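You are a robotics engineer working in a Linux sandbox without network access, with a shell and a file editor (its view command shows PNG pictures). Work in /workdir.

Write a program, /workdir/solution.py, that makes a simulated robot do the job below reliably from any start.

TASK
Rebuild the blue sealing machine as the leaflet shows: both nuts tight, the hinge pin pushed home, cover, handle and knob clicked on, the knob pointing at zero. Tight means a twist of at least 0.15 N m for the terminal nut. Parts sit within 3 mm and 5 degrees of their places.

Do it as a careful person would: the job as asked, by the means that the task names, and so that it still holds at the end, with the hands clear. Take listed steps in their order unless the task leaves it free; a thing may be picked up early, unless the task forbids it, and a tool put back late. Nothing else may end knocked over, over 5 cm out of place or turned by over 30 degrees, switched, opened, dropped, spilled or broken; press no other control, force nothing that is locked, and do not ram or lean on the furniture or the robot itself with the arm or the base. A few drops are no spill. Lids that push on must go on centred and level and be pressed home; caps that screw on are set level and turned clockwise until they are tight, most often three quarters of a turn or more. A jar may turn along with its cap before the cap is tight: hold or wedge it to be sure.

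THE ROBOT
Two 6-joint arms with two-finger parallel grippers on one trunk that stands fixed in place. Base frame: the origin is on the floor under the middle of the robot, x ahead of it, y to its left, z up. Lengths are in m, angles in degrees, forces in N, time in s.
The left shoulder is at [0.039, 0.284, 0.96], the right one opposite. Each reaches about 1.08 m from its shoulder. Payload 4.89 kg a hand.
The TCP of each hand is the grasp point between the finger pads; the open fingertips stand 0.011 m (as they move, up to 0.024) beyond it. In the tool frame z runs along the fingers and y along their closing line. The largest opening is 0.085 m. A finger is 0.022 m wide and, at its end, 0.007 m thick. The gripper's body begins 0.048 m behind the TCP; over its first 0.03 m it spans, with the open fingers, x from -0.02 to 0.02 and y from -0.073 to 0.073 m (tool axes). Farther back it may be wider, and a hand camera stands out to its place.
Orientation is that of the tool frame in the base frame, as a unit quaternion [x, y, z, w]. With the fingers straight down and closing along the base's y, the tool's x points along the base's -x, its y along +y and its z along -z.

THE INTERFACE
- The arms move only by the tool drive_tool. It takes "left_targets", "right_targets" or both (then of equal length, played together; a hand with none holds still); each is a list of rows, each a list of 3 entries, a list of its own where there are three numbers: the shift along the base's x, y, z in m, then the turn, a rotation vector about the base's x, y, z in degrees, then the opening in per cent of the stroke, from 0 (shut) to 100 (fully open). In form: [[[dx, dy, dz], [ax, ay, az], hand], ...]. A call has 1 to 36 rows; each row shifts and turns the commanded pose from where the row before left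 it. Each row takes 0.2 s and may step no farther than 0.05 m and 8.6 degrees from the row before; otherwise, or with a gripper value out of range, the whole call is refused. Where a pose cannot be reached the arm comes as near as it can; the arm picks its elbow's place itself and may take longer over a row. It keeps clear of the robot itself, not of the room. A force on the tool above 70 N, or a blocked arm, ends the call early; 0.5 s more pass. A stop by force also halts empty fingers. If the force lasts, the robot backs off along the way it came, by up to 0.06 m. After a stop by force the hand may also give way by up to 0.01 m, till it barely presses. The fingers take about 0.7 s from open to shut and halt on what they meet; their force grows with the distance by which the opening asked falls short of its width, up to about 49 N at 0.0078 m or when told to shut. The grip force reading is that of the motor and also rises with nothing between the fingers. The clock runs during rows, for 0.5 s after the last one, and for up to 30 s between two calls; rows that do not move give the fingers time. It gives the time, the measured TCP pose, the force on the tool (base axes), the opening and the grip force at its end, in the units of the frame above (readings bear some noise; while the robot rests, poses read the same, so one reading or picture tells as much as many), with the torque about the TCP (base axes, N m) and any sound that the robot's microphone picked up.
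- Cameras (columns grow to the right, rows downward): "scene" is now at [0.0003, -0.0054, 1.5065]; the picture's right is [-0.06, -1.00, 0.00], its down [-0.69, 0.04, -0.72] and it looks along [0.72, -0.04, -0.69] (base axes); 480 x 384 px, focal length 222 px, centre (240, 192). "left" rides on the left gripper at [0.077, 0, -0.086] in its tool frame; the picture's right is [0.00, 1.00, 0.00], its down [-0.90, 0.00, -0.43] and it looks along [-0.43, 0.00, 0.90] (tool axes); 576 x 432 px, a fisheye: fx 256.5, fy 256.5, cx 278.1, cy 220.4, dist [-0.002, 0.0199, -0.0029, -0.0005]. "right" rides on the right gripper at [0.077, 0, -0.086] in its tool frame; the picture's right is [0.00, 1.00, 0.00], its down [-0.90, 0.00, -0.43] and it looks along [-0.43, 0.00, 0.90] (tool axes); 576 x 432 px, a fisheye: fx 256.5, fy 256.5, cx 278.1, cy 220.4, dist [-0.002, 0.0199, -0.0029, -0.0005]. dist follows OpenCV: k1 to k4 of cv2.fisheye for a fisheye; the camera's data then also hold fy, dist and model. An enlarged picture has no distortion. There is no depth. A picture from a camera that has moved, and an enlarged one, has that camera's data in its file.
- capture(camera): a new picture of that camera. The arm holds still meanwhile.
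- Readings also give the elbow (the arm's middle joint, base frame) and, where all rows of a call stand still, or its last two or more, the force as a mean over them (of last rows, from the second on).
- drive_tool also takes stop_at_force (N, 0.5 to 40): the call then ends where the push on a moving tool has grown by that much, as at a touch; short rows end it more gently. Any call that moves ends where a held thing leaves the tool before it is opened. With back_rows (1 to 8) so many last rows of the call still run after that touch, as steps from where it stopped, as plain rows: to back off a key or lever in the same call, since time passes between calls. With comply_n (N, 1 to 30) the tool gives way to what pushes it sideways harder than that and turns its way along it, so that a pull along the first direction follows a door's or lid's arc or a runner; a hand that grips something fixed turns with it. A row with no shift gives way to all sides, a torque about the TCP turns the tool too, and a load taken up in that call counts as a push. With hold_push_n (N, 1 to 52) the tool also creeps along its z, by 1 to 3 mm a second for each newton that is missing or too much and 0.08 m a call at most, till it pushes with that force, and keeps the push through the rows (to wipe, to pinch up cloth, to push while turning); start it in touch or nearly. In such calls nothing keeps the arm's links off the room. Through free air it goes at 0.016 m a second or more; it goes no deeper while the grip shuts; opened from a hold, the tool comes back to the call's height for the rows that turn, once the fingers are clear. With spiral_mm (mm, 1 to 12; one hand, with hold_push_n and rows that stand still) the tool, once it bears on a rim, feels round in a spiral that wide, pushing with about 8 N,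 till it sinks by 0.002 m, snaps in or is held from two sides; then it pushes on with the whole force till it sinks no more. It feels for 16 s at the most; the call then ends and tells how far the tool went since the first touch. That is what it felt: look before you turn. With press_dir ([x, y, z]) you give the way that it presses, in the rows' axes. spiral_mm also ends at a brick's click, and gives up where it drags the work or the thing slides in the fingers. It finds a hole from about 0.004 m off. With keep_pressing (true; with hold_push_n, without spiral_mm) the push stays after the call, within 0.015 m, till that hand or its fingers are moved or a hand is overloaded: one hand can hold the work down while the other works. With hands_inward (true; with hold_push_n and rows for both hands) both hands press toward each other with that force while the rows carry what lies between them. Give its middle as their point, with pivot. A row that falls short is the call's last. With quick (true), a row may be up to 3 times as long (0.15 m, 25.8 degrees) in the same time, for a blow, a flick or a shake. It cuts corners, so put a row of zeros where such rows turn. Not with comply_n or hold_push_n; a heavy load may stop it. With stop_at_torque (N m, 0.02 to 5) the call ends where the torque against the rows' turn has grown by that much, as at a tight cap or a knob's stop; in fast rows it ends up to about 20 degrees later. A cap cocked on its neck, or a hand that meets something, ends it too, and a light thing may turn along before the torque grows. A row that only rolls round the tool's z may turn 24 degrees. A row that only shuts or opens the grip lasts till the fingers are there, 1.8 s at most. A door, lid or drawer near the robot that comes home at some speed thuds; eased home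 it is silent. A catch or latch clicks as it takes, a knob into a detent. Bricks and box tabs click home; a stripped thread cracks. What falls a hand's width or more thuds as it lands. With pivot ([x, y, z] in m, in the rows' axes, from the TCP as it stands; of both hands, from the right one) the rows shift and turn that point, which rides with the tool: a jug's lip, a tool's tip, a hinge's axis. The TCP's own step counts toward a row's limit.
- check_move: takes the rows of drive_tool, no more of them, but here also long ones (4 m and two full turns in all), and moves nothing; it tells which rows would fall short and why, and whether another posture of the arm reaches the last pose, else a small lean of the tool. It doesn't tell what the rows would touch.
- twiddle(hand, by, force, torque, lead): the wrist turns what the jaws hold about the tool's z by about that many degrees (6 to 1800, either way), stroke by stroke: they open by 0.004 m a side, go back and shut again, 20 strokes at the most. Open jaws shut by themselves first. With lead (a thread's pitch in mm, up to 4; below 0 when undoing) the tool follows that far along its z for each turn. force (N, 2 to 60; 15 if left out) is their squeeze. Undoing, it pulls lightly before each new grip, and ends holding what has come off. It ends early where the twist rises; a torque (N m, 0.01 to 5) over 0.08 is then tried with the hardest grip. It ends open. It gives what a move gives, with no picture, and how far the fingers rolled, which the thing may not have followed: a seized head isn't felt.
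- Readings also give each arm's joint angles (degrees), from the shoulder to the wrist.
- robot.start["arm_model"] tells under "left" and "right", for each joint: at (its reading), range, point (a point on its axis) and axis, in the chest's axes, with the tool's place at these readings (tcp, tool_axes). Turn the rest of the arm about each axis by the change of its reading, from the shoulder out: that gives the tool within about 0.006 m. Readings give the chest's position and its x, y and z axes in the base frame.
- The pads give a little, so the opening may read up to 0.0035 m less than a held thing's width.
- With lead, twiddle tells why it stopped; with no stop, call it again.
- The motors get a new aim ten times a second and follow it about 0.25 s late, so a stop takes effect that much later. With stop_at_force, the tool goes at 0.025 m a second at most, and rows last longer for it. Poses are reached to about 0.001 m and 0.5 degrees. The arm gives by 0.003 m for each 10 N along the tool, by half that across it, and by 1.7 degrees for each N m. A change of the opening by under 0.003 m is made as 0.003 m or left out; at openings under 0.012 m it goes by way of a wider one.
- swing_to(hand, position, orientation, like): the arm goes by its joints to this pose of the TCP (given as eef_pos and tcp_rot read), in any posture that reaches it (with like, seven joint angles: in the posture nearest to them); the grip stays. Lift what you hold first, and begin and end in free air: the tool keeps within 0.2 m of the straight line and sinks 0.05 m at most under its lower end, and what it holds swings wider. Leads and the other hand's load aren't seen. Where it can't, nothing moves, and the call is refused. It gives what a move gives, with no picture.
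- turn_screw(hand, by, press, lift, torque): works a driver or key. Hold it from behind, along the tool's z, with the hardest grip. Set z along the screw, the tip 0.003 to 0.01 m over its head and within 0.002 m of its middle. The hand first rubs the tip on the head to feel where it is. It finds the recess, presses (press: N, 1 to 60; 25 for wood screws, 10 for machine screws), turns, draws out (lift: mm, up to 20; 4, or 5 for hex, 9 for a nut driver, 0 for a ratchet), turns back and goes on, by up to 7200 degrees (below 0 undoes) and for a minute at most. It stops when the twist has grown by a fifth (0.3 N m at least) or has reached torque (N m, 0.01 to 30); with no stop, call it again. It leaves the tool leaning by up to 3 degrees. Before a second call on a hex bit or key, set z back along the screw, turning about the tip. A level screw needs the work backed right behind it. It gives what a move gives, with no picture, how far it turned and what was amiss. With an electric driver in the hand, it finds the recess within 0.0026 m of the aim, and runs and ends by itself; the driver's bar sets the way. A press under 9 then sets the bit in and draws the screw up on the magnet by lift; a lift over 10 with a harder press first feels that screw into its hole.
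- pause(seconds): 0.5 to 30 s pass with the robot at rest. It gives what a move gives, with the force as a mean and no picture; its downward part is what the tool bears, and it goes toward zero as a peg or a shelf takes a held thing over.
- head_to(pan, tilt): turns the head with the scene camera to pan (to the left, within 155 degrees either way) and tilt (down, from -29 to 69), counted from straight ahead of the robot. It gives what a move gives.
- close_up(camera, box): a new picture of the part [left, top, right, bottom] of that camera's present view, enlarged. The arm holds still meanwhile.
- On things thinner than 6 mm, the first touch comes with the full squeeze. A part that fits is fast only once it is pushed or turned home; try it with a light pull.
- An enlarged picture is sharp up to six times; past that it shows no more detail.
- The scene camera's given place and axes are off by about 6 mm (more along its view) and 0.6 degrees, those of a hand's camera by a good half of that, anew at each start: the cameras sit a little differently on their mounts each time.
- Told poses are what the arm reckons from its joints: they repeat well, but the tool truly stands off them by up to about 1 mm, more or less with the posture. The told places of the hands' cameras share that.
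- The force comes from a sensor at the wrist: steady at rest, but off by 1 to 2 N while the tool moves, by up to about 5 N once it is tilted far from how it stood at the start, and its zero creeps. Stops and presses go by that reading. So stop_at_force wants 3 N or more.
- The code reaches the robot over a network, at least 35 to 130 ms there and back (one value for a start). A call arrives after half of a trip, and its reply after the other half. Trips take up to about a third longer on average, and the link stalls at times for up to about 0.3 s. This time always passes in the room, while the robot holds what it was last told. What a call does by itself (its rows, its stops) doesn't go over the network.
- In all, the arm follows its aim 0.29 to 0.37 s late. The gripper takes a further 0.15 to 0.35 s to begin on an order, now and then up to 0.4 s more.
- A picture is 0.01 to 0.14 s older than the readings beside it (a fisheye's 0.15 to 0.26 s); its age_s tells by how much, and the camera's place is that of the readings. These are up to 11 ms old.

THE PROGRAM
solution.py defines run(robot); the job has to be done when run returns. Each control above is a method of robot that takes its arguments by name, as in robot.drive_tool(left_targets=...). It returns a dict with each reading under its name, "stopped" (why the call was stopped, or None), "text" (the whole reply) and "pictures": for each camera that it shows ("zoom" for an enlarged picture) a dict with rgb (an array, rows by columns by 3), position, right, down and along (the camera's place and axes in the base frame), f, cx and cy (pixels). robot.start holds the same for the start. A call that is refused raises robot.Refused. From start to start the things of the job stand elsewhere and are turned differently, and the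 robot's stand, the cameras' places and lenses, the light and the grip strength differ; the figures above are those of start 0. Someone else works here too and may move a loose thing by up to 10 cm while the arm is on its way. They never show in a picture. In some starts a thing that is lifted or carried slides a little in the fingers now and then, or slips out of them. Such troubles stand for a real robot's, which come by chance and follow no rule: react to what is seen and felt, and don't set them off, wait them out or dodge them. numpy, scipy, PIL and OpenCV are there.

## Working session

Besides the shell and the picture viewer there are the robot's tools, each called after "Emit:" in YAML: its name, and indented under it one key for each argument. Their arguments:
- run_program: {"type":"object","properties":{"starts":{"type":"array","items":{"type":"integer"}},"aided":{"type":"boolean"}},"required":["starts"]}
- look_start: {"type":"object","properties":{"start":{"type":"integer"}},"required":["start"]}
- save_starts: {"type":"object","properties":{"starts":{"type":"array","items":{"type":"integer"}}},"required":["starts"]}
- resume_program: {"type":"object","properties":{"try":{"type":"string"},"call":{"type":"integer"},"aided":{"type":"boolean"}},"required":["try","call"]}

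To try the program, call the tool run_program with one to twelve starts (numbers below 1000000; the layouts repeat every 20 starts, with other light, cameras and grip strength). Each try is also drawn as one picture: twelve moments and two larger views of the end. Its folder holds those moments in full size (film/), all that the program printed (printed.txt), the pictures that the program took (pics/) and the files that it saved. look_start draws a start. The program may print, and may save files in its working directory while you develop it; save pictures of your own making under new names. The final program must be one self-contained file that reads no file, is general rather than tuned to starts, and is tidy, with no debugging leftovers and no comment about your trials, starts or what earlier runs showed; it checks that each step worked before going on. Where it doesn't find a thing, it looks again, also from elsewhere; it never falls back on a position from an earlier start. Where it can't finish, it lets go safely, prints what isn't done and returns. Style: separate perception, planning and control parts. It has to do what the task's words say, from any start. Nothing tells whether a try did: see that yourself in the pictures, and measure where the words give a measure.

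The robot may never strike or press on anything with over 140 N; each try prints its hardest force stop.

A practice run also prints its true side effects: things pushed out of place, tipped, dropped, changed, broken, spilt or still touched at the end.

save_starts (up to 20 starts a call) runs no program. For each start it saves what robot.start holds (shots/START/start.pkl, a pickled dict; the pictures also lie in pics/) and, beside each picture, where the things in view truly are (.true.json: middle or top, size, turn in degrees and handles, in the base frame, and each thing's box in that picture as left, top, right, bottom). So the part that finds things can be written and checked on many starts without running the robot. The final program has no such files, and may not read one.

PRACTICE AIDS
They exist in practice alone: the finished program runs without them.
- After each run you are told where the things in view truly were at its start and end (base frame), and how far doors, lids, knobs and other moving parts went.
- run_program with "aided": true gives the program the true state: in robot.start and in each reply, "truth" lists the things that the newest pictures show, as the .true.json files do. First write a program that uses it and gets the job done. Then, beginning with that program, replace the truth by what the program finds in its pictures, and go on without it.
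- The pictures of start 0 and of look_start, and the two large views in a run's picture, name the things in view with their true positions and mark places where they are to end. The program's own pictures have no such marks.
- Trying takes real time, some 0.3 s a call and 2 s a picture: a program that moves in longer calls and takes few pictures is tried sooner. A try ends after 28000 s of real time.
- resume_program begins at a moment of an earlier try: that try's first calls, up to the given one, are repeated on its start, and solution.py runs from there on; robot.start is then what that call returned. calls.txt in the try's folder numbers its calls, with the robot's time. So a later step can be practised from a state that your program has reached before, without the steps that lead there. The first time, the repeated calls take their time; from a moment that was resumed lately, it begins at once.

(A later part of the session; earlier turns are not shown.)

Emit:
run_program:
  starts: [41,43,44,45,46,47,49,51,55,58]
  aided: true

```text
start 41: the program ran to its end; ended at 2729 s after 1103 calls; force stops 0; side effects: bs nut on the floor; bs arm on the floor; picture: runs/058_start41/film.png
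truly, at the start (base frame, m): sealing machine body middle [0.793, -0.069, 0.781], turned -94.0 degrees; insulating bar middle [0.614, 0.182, 0.736], turned -96.0 degrees; heating strip middle [0.676, 0.0, 0.748], turned -94.0 degrees; pressing arm middle [0.681, -0.349, 0.751], turned 115.0 degrees; hinge pin middle [0.819, -0.278, 0.755], turned -93.0 degrees; terminal nut middle [0.786, 0.238, 0.736], turned -85.0 degrees; terminal nut middle [0.832, 0.133, 0.736], turned 68.0 degrees; strip cover middle [0.675, 0.167, 0.738], turned -70.0 degrees; arm handle middle [0.983, 0.229, 0.737], turned 174.0 degrees; timer knob middle [0.824, -0.339, 0.738], turned 103.0 degrees; strip rest middle [0.676, 0.0, 0.738], turned -94.0 degrees; pin rest middle [0.819, -0.278, 0.743], turned -93.0 degrees
truly, at the end (base frame, m): sealing machine body middle [0.793, -0.069, 0.781], turned -93.0 degrees; insulating bar middle [0.811, -0.043, 0.785], turned 87.0 degrees; heating strip middle [0.668, -0.012, 0.748], turned -92.0 degrees; pressing arm middle [0.272, -0.15, 0.013], turned 64.0 degrees; hinge pin middle [0.819, -0.278, 0.755], turned -93.0 degrees; terminal nut middle [-0.435, -1.403, 0.012], turned -86.0 degrees; terminal nut middle [0.816, 0.04, 0.806], turned -138.0 degrees; strip cover middle [0.811, -0.043, 0.787], turned -94.0 degrees; arm handle middle [0.983, 0.229, 0.737], turned 174.0 degrees; timer knob middle [0.764, -0.037, 0.787], turned -94.0 degrees
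FAILED strip
FAILED second nut
FAILED arm

start 43: the program ran to its end; ended at 2287 s after 1122 calls; force stops 0; side effects: bs grip on the floor; picture: runs/058_start43/film.png
truly, at the start (base frame, m): sealing machine body middle [0.795, -0.077, 0.781], turned -88.0 degrees; insulating bar middle [0.643, 0.21, 0.736], turned -113.0 degrees; heating strip middle [0.673, -0.081, 0.748], turned -101.0 degrees; pressing arm middle [0.689, -0.314, 0.751], turned -90.0 degrees; hinge pin middle [0.786, -0.264, 0.755], turned -78.0 degrees; terminal nut middle [0.79, 0.264, 0.736], turned -177.0 degrees; terminal nut middle [0.657, 0.104, 0.736], turned -166.0 degrees; strip cover middle [0.748, 0.255, 0.738], turned -86.0 degrees; arm handle middle [0.859, 0.259, 0.737], turned -52.0 degrees; timer knob middle [0.795, -0.363, 0.738], turned 150.0 degrees; strip rest middle [0.673, -0.081, 0.738], turned -101.0 degrees; pin rest middle [0.786, -0.265, 0.743], turned -78.0 degrees; year block middle [0.733, -0.501, 0.753], turned -88.0 degrees; day block middle [0.788, -0.499, 0.753], turned -88.0 degrees
truly, at the end (base frame, m): 
FAILED handle

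start 44: the program ran to its end; ended at 2862 s after 1174 calls; force stops 0; side effects: none; picture: runs/058_start44/film.png
truly, at the start (base frame, m): sealing machine body middle [0.771, -0.118, 0.781], turned -93.0 degrees; insulating bar middle [0.636, 0.211, 0.736], turned 87.0 degrees; heating strip middle [0.646, 0.033, 0.748], turned -97.0 degrees; pressing arm middle [0.645, -0.296, 0.751], turned -88.0 degrees; hinge pin middle [0.754, -0.322, 0.755], turned -89.0 degrees; terminal nut middle [0.868, 0.179, 0.736], turned -97.0 degrees; terminal nut middle [0.786, 0.122, 0.736], turned -111.0 degrees; strip cover middle [0.726, 0.207, 0.738], turned -114.0 degrees; arm handle middle [0.955, 0.151, 0.737], turned -104.0 degrees; timer knob middle [0.796, -0.413, 0.738], turned 5.0 degrees; pin rest middle [0.754, -0.323, 0.743], turned -89.0 degrees; strip rest middle [0.646, 0.033, 0.738], turned -97.0 degrees; year block middle [0.646, -0.537, 0.753], turned -95.0 degrees
truly, at the end (base frame, m): sealing machine body middle [0.772, -0.118, 0.781], turned -92.0 degrees; heating strip middle [0.79, -0.091, 0.793], turned 88.0 degrees; pressing arm middle [0.788, -0.118, 0.816], turned -92.0 degrees; hinge pin middle [0.778, -0.229, 0.822], turned -79.0 degrees; terminal nut middle [0.845, -0.076, 0.736], turned -112.0 degrees; terminal nut middle [0.793, -0.009, 0.806], turned 37.0 degrees; strip cover middle [0.789, -0.092, 0.787], turned 88.0 degrees; arm handle middle [0.791, -0.032, 0.838], turned 88.0 degrees; timer knob middle [0.7, -0.39, 0.738], turned -82.0 degrees
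FAILED knob
FAILED second nut

start 45: the program ran to its end; ended at 2572 s after 1193 calls; force stops 0; side effects: bs grip on the floor; picture: runs/058_start45/film.png
truly, at the start (base frame, m): sealing machine body middle [0.812, -0.002, 0.781], turned 84.0 degrees; insulating bar middle [0.645, -0.019, 0.736], turned -106.0 degrees; heating strip middle [0.712, 0.001, 0.748], turned -97.0 degrees; pressing arm middle [0.686, -0.235, 0.751], turned -90.0 degrees; hinge pin middle [0.792, -0.25, 0.755], turned -125.0 degrees; terminal nut middle [0.869, 0.301, 0.736], turned 38.0 degrees; terminal nut middle [0.927, 0.179, 0.736], turned 85.0 degrees; strip cover middle [0.806, 0.246, 0.738], turned -86.0 degrees; arm handle middle [0.947, 0.247, 0.737], turned -106.0 degrees; timer knob middle [0.825, -0.388, 0.738], turned 168.0 degrees; pin rest middle [0.791, -0.251, 0.743], turned -125.0 degrees; year block middle [0.702, -0.479, 0.753], turned -96.0 degrees; day block middle [0.757, -0.485, 0.753], turned -96.0 degrees; month block middle [0.696, -0.534, 0.753], turned -96.0 degrees; month block middle [0.751, -0.54, 0.753], turned -96.0 degrees; type board middle [0.723, -0.537, 0.734], turned -96.0 degrees
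truly, at the end (base frame, m): sealing machine body middle [0.81, -0.003, 0.781], turned 83.0 degrees; pressing arm middle [0.79, -0.001, 0.816], turned 81.0 degrees; hinge pin middle [0.813, 0.108, 0.822], turned 83.0 degrees; strip cover middle [0.792, -0.024, 0.787], turned -97.0 degrees; arm handle middle [0.571, -0.186, 0.007], turned 40.0 degrees
FAILED handle

start 46: the program ran to its end; ended at 1866 s after 874 calls; force stops 2, the hardest at 70 N; side effects: bs arm on the floor; picture: runs/058_start46/film.png
truly, at the start (base frame, m): sealing machine body middle [0.675, -0.067, 0.781], turned -44.0 degrees; insulating bar middle [0.337, 0.018, 0.736], turned -42.0 degrees; heating strip middle [0.551, -0.109, 0.748], turned -39.0 degrees; pressing arm middle [0.706, -0.288, 0.751], turned 144.0 degrees; hinge pin middle [0.799, -0.232, 0.755], turned -61.0 degrees; terminal nut middle [0.502, 0.186, 0.736], turned 25.0 degrees; terminal nut middle [0.493, 0.082, 0.736], turned 180.0 degrees; strip cover middle [0.412, 0.044, 0.738], turned -71.0 degrees; arm handle middle [0.56, 0.242, 0.737], turned 90.0 degrees; timer knob middle [0.911, -0.163, 0.738], turned -136.0 degrees; strip rest middle [0.551, -0.109, 0.738], turned -39.0 degrees; pin rest middle [0.799, -0.233, 0.743], turned -61.0 degrees; leaflet middle [0.791, 0.097, 0.863], turned -40.0 degrees
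truly, at the end (base frame, m): sealing machine body middle [0.674, -0.066, 0.781], turned -44.0 degrees; insulating bar middle [0.666, -0.036, 0.785], turned -44.0 degrees; heating strip middle [0.666, -0.036, 0.793], turned 136.0 degrees; pressing arm middle [0.29, -0.563, 0.013], turned 49.0 degrees; hinge pin middle [0.799, -0.232, 0.755], turned -61.0 degrees; terminal nut middle [0.607, 0.022, 0.806], turned -20.0 degrees; strip cover middle [0.666, -0.036, 0.788], turned 136.0 degrees; arm handle middle [0.56, 0.242, 0.737], turned 90.0 degrees; timer knob middle [0.631, -0.068, 0.787], turned -44.0 degrees
FAILED arm

start 47: the program ran to its end; ended at 1995 s after 1061 calls; force stops 0; side effects: none; picture: runs/058_start47/film.png
truly, at the start (base frame, m): sealing machine body middle [0.774, 0.154, 0.781], turned -85.0 degrees; insulating bar middle [0.699, 0.381, 0.736], turned -64.0 degrees; heating strip middle [0.648, 0.194, 0.748], turned -98.0 degrees; pressing arm middle [0.697, -0.121, 0.751], turned -76.0 degrees; hinge pin middle [0.786, -0.022, 0.755], turned -84.0 degrees; terminal nut middle [0.776, 0.395, 0.736], turned -101.0 degrees; terminal nut middle [0.794, 0.353, 0.736], turned 117.0 degrees; strip cover middle [0.713, 0.482, 0.738], turned 3.0 degrees; arm handle middle [0.866, 0.442, 0.737], turned 129.0 degrees; timer knob middle [1.011, -0.106, 0.738], turned -176.0 degrees; strip rest middle [0.648, 0.194, 0.738], turned -98.0 degrees; pin rest middle [0.786, -0.023, 0.743], turned -84.0 degrees; year block middle [0.766, -0.303, 0.753], turned -83.0 degrees; day block middle [0.821, -0.296, 0.753], turned -83.0 degrees
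truly, at the end (base frame, m): sealing machine body middle [0.774, 0.155, 0.781], turned -85.0 degrees; heating strip middle [0.788, 0.183, 0.793], turned 95.0 degrees; pressing arm middle [0.791, 0.157, 0.816], turned -85.0 degrees; hinge pin middle [0.795, 0.046, 0.822], turned 95.0 degrees; terminal nut middle [0.78, 0.266, 0.806], turned -98.0 degrees; strip cover middle [0.788, 0.183, 0.787], turned -85.0 degrees; arm handle middle [0.783, 0.242, 0.838], turned -85.0 degrees; timer knob middle [0.741, 0.182, 0.787], turned -85.0 degrees

start 49: the program ran to its end; ended at 2720 s after 1308 calls; force stops 0; side effects: none; picture: runs/058_start49/film.png
truly, at the start (base frame, m): sealing machine body middle [0.799, -0.035, 0.781], turned -44.0 degrees; insulating bar middle [0.491, 0.088, 0.736], turned -28.0 degrees; heating strip middle [0.689, -0.069, 0.748], turned -49.0 degrees; pressing arm middle [0.835, -0.251, 0.751], turned -46.0 degrees; hinge pin middle [0.944, -0.151, 0.755], turned -52.0 degrees; terminal nut middle [0.711, 0.161, 0.736], turned -40.0 degrees; terminal nut middle [0.67, 0.191, 0.736], turned 158.0 degrees; strip cover middle [0.551, 0.167, 0.738], turned -47.0 degrees; arm handle middle [0.73, 0.278, 0.737], turned 175.0 degrees; timer knob middle [1.002, -0.216, 0.738], turned 173.0 degrees; strip rest middle [0.689, -0.069, 0.738], turned -49.0 degrees
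truly, at the end (base frame, m): sealing machine body middle [0.798, -0.035, 0.781], turned -44.0 degrees; insulating bar middle [0.79, -0.006, 0.785], turned 136.0 degrees; heating strip middle [0.764, -0.023, 0.789], turned 159.0 degrees; pressing arm middle [0.528, 0.054, 0.751], turned 0.0 degrees; hinge pin middle [0.944, -0.151, 0.755], turned -52.0 degrees; terminal nut middle [0.73, 0.052, 0.806], turned -58.0 degrees; terminal nut middle [0.85, -0.062, 0.806], turned 21.0 degrees; strip cover middle [0.624, 0.131, 0.738], turned -92.0 degrees; arm handle middle [0.73, 0.278, 0.737], turned 175.0 degrees; timer knob middle [0.755, -0.037, 0.787], turned -43.0 degrees
FAILED strip
FAILED cover
FAILED arm

start 51: the program ran to its end; ended at 2464 s after 933 calls; force stops 0; side effects: bs arm on the floor; bs knob on the floor; picture: runs/058_start51/film.png
truly, at the start (base frame, m): sealing machine body middle [0.882, -0.09, 0.781], turned -100.0 degrees; insulating bar middle [0.975, 0.245, 0.736], turned -25.0 degrees; heating strip middle [0.751, -0.017, 0.748], turned -86.0 degrees; pressing arm middle [0.724, -0.264, 0.751], turned -76.0 degrees; hinge pin middle [0.864, -0.302, 0.755], turned -116.0 degrees; terminal nut middle [0.879, 0.147, 0.736], turned 63.0 degrees; terminal nut middle [0.834, 0.097, 0.736], turned 86.0 degrees; strip cover middle [0.791, 0.214, 0.738], turned -20.0 degrees; arm handle middle [0.952, 0.131, 0.737], turned -94.0 degrees; timer knob middle [0.796, -0.419, 0.738], turned 174.0 degrees; year block middle [0.778, -0.527, 0.753], turned -94.0 degrees; month block middle [0.774, -0.582, 0.753], turned -94.0 degrees; day block middle [0.833, -0.531, 0.753], turned -94.0 degrees; pin rest middle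 [0.863, -0.303, 0.743], turned -116.0 degrees; month block middle [0.829, -0.586, 0.753], turned -94.0 degrees; type board middle [0.802, -0.584, 0.734], turned -94.0 degrees
truly, at the end (base frame, m): sealing machine body middle [0.877, -0.09, 0.781], turned -100.0 degrees; heating strip middle [0.896, -0.066, 0.793], turned 81.0 degrees; pressing arm middle [-0.151, -0.286, 0.013], turned 153.0 degrees; hinge pin middle [0.864, -0.302, 0.755], turned -116.0 degrees; terminal nut middle [0.911, 0.015, 0.806], turned 124.0 degrees; terminal nut middle [0.883, -0.148, 0.806], turned 140.0 degrees; strip cover middle [0.897, -0.066, 0.787], turned -100.0 degrees; arm handle middle [0.952, 0.131, 0.737], turned -94.0 degrees; timer knob middle [0.231, -0.121, 0.012], turned 125.0 degrees
FAILED knob
FAILED arm

start 55: the program ran to its end; ended at 2284 s after 1170 calls; force stops 0; side effects: none; picture: runs/058_start55/film.png
truly, at the start (base frame, m): sealing machine body middle [0.847, -0.008, 0.781], turned -94.0 degrees; insulating bar middle [0.698, 0.201, 0.736], turned 95.0 degrees; heating strip middle [0.722, 0.033, 0.748], turned -113.0 degrees; pressing arm middle [0.71, -0.213, 0.751], turned 72.0 degrees; hinge pin middle [0.819, -0.189, 0.755], turned -86.0 degrees; terminal nut middle [0.965, 0.246, 0.736], turned -66.0 degrees; terminal nut middle [0.788, 0.207, 0.736], turned 164.0 degrees; strip cover middle [0.84, 0.26, 0.738], turned -89.0 degrees; arm handle middle [0.894, 0.237, 0.737], turned 85.0 degrees; timer knob middle [0.899, -0.289, 0.738], turned -106.0 degrees; year block middle [0.731, -0.452, 0.753], turned -94.0 degrees; pin rest middle [0.819, -0.189, 0.743], turned -86.0 degrees; day block middle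 [0.786, -0.455, 0.753], turned -94.0 degrees; month block middle [0.728, -0.506, 0.753], turned -94.0 degrees; strip rest middle [0.722, 0.033, 0.738], turned -113.0 degrees
truly, at the end (base frame, m): sealing machine body middle [0.857, -0.012, 0.781], turned -88.0 degrees; heating strip middle [0.873, 0.016, 0.793], turned 92.0 degrees; pressing arm middle [0.872, -0.01, 0.818], turned -87.0 degrees; hinge pin middle [0.847, -0.121, 0.822], turned -89.0 degrees; terminal nut middle [0.87, 0.099, 0.806], turned -135.0 degrees; strip cover middle [0.872, 0.027, 0.789], turned 92.0 degrees; arm handle middle [0.868, 0.076, 0.842], turned 92.0 degrees; timer knob middle [0.825, 0.017, 0.787], turned -88.0 degrees
FAILED pin

start 58: the program ran to its end; ended at 1448 s after 814 calls; force stops 0; side effects: none; picture: runs/058_start58/film.png
truly, at the start (base frame, m): sealing machine body middle [0.785, -0.032, 0.781], turned -84.0 degrees; insulating bar middle [0.616, 0.261, 0.736], turned -90.0 degrees; heating strip middle [0.643, 0.021, 0.748], turned -97.0 degrees; pressing arm middle [0.67, -0.223, 0.751], turned -78.0 degrees; hinge pin middle [0.778, -0.244, 0.755], turned -62.0 degrees; terminal nut middle [0.761, 0.283, 0.736], turned -7.0 degrees; terminal nut middle [0.768, 0.172, 0.736], turned 79.0 degrees; strip cover middle [0.685, 0.193, 0.738], turned -86.0 degrees; arm handle middle [0.834, 0.28, 0.737], turned -157.0 degrees; timer knob middle [0.778, -0.321, 0.738], turned -50.0 degrees; pin rest middle [0.778, -0.244, 0.743], turned -62.0 degrees; strip rest middle [0.643, 0.021, 0.738], turned -97.0 degrees; year block middle [0.739, -0.467, 0.753], turned -87.0 degrees; day block middle [0.794, -0.465, 0.753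], turned -87.0 degrees; month block middle [0.741, -0.522, 0.753], turned -87.0 degrees
truly, at the end (base frame, m): sealing machine body middle [0.785, -0.033, 0.781], turned -84.0 degrees; heating strip middle [0.797, -0.005, 0.793], turned 96.0 degrees; pressing arm middle [0.801, -0.03, 0.818], turned -84.0 degrees; terminal nut middle [0.788, 0.078, 0.806], turned -9.0 degrees; strip cover middle [0.798, -0.004, 0.789], turned 96.0 degrees; arm handle middle [0.793, 0.055, 0.841], turned 96.0 degrees
```

```bash
cd /workdir; for p in arm handle; do echo "== $p"; ./sm '058*' $p 420; done; grep -c ERROR runs/058*/log.txt | grep -v ':0'; for s in 41 46 51; do sed -n '/===== arm/,$p' runs/058_start$s/log.txt | grep "plan\|DROP\|  !" | head -5 | cut -c1-170; done;  for s in 43 45; do sed -n '/===== handle/,$p' runs/058_start$s/log.txt | grep "plan\|DROP\|  !" | head -5| cut -c1-170; done
```

```text
== arm
41: plan shut [1045 dropped] T(27,-15,-717 t90) T(98,23,7 t0) x X(90,-11 u1.0 s0.99) [1100 it is nowhere in sight] [1100 the arm could not be fitted] FAILED [1102 arm]
43: plan shut [754 dropped] T(69,-14,22 t88) T(86,26,7 t0) X(67,-14 u0.1 s1.74) stage shut shut X(66,6 u1.0 s1.61) T(66,6,21 t0) plan shut T(81,-8,86 t0)
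44: plan T(59,-31,21 t0) T(96,15,7 t0) plan shut [839 dropped] T(64,-21,13 t90) x X(66,-22 u-0.0 s1.77) stage shut shut X(62,-10 u1.0 s1.62) T(62,-10,21 t0) plan shut T(79,-12,86 t0)
45: plan shut [696 the right arm was stopped (stopped] T(70,-24,21 t0) T(95,25,7 t0) X(70,-24 u1.0 s1.85) plan shut [721 dropped] T(78,-10,104 t0) X(79,-8 u1.0 s0.76) X(65,-4 u1.0 s1.44) T(66,-4,27 t13) plan shut T(80,-0,86 t0)
46: plan shut [786 dropped] T(70,-15,70 t0) T(56,24,7 t0) X(70,-15 u1.0 s1.71) plan shut [811 the right arm was stopped (stopped] T(57,-24,9 t92) x [870 it is nowhere in sight] T(29,-56,-717 t90) [870 the arm could not be fitted] FAILED [872 arm]
47: plan shut [686 dropped] T(64,10,16 t90) T(87,44,7 t0) X(62,9 u0.0 s1.69) stage shut shut X(68,-1 u1.0 s1.74) T(68,-1,21 t0) plan shut T(79,16,86 t0)
49: plan shut [1176 dropped] T(79,-0,97 t6) T(73,28,7 t0) [1185 the left arm fell short] T(76,-2,90 t15) x x x X(81,0 u0.0 s0.97) x x X(82,4 u1.0 s1.04) X(83,15 u-1.0 s0.79) X(80,-0 u-0.2 s1.74) T(82,-0,69 t104) stage shut shut FAILED [1307 arm] T(53,5,21 t0)
51: plan shut [736 dropped] T(-15,-29,-717 t90) T(95,13,7 t0) x X(95,-10 u0.0 s1.07) stage [766 the fingers did not get hold] X(94,-11 u-0.1 s0.86) X(95,-10 u0.0 s1.06) stage [808 the fingers did not get hold] X(94,-11 u-0.1 s0.82) X(93,-10 u1.0 s1.10) stage stage [868 the fingers did not get hold] X(89,-8 u-0.1 s1.15) [925 no hand can take it where] FAILED [931 arm]
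55: plan shut [683 dropped] T(82,-5,79 t21) T(89,24,7 t0) x X(91,-6 u0.0 s0.97) X(89,8 u1.0 s0.92) X(80,-4 u1.0 s1.35) T(81,-2,77 t17) plan plan plan [748 the fingers did not get hold] T(81,-2,77 t16) X(80,-5 u0.1 s0.83) X(84,1 u1.0 s1.44) plan plan shut T(86,-1,88 t1)
58: plan shut [556 dropped] T(71,-22,21 t0) T(83,28,7 t0) X(71,-22 u1.0 s1.80) plan shut T(80,-3,88 t1)
== handle
43: plan shut [1017 dropped] T(101,47,-692 t103) x X(84,3 u1.0 s0.84) x x x x X(84,-13 u1.0 s0.83) x [1119 it is nowhere in sight] [1119 the handle could not be fitted] FAILED
44: plan shut [1063 dropped] T(88,7,19 t57) x X(82,-6 u0.1 s0.94) x x X(88,7 u0.1 s1.31) stage shut X(62,-12 u1.0 s1.86) T(62,-12,7 t0) plan shut T(79,-3,108 t0)
45: plan shut [973 dropped] T(83,-7,67 t164) x x X(85,-7 u-1.0 s1.26) stage shut x x X(65,-1 u1.0 s0.80) x X(75,-3 u1.0 s0.79) x x X(86,-4 u0.0 s0.83) X(98,10 u0.1 s0.77) X(89,9 u0.2 s0.95) X(99,34 u1.0 s1.04) T(57,-19,-723 t180) plan X(98,35 u1.0 s0.88) x X(89,9 u0.2 s0.89) X(100,34 u-1.0 s0.81) X(96,8 u-0.9 s0.89) FAILED
47: plan shut [990 dropped] T(82,43,18 t90) X(83,43 u-0.0 s1.85) stage shut X(68,-1 u1.0 s1.62) T(68,-1,7 t0) plan shut T(78,24,108 t0)
55: plan shut [1109 dropped] T(88,20,7 t0) X(88,20 u1.0 s1.76) plan shut T(87,8,112 t3)
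58: plan shut [747 dropped] T(81,28,7 t0) X(81,28 u1.0 s1.92) plan shut [767 the left arm was stopped (stopped] T(80,28,7 t0) X(80,28 u1.0 s1.91) plan shut T(79,6,111 t1)
1031 2436  plan right lean 0 yaw 180 at 15 0 24 cost 0.0 spare 16 src 0.678 -0.347 0.731 115 up 0.0 0.0 1.0    arm
1043 2468    ! drive_tool stopped: None heard: thud
1043 2468 DROP 15/28
 773 1479  plan right lean 0 yaw 180 at 15 0 24 cost 0.0 spare 16 src 0.708 -0.288 0.728 144 up 0.0 0.0 1.0    arm
 784 1508 DROP 15/31
 801 1551  plan right lean 10 yaw 180 at 15 0 25 cost 0.2 spare 16 src 0.705 -0.150 0.779 -137 up 0.0 0.0 1.0    arm
 811 1606    ! drive_tool stopped: stopped in row 6 (right hand): the held thing left the tool; the commanded pose is now the measured one heard: None
 812 1608    ! drive_tool stopped: None heard: thud
 723 1652  plan right lean 10 yaw 180 at 15 0 25 cost 0.2 spare 16 src 0.731 -0.279 0.728 -77 up 0.0 0.0 1.0    arm
 733 1681    ! drive_tool stopped: None heard: thud, thud, thud
 734 1683 DROP 10/36
 763 1774  plan right lean 0 yaw 0 at 81 -2 27 cost 9.1 spare 16 src 0.951 -0.102 0.793 -99 up 0.0 1.0 0.0 STAGE 0.732 -0.226 0.729 -60 up 0.0 0.0 1.0  RELAY 0.746 -0.151
 805 1954  plan right lean 0 yaw 180 at 81 -2 27 cost 9.1 spare 16 src 0.950 -0.104 0.791 -100 up -0.0 1.0 0.0 STAGE 0.732 -0.226 0.729 -60 up 0.0 0.0 1.0  RELAY 0.746 -0
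1002 1979  plan left lean 10 yaw 0 at 0 0 9 cost 0.2 spare 16 src 0.863 0.261 0.730 128 up 0.0 0.0 1.0    handle
1014 2004    ! drive_tool stopped: None heard: thud, thud, thud
1015 2005 DROP 4/15
 960 1949  plan left lean 10 yaw 90 at 0 0 9 cost 2.2 spare 16 src 0.949 0.249 0.729 73 up 0.0 0.0 1.0    handle
 971 1970 DROP 12/16
1005 2043  plan right lean 0 yaw 90 at 0 0 7 cost 6.8 spare 16 src 0.847 -0.068 0.797 67 up -0.0 -0.0 -1.0 STAGE 0.647 -0.017 0.744 90 up -0.0 -0.0 -1.0 ROUGH  handle
1016 2087    ! drive_tool stopped: stopped in row 1 (right hand): the force on the tool changed by as much as was asked; the commanded pose now lies on the row's line, as
1017 2089    ! drive_tool stopped: None heard: thud, thud
```

```bash
cd /workdir && ls && wc -l src/*.py
```

```text
build.sh
ck
dev
ev
lg
pics
runs
shots
sm
snd
solution.py
src
src_042
src_050
src_054
src_ctx10
src_ctx5
src_ctx7
src_ctx8
src_ctx9
src_old
start0
    98 src/a_geometry.py
   176 src/b_solids.py
   290 src/c_models.py
   217 src/d_fit.py
   303 src/e_find.py
   205 src/f_eyes.py
   548 src/g_plan.py
   247 src/h_control.py
   774 src/i_task.py
  2858 total
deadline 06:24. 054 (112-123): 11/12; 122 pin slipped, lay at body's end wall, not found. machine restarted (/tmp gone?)
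restart lost runs 047-054 (empty), dev/e72,e73. keep workdir small (delete f*.pkl/jpg of good runs). src_054 = as run in 054
resume 054_start122 @560 works (state runs/055_start122/state_pin.pkl; dev/e75.py dumps outlooks -> runs/056). plan: find parts at wall + drag primitive
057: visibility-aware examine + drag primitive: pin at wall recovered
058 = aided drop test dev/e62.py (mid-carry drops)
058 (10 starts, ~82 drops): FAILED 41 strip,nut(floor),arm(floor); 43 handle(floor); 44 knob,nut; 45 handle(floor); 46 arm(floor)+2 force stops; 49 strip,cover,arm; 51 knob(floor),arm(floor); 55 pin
```

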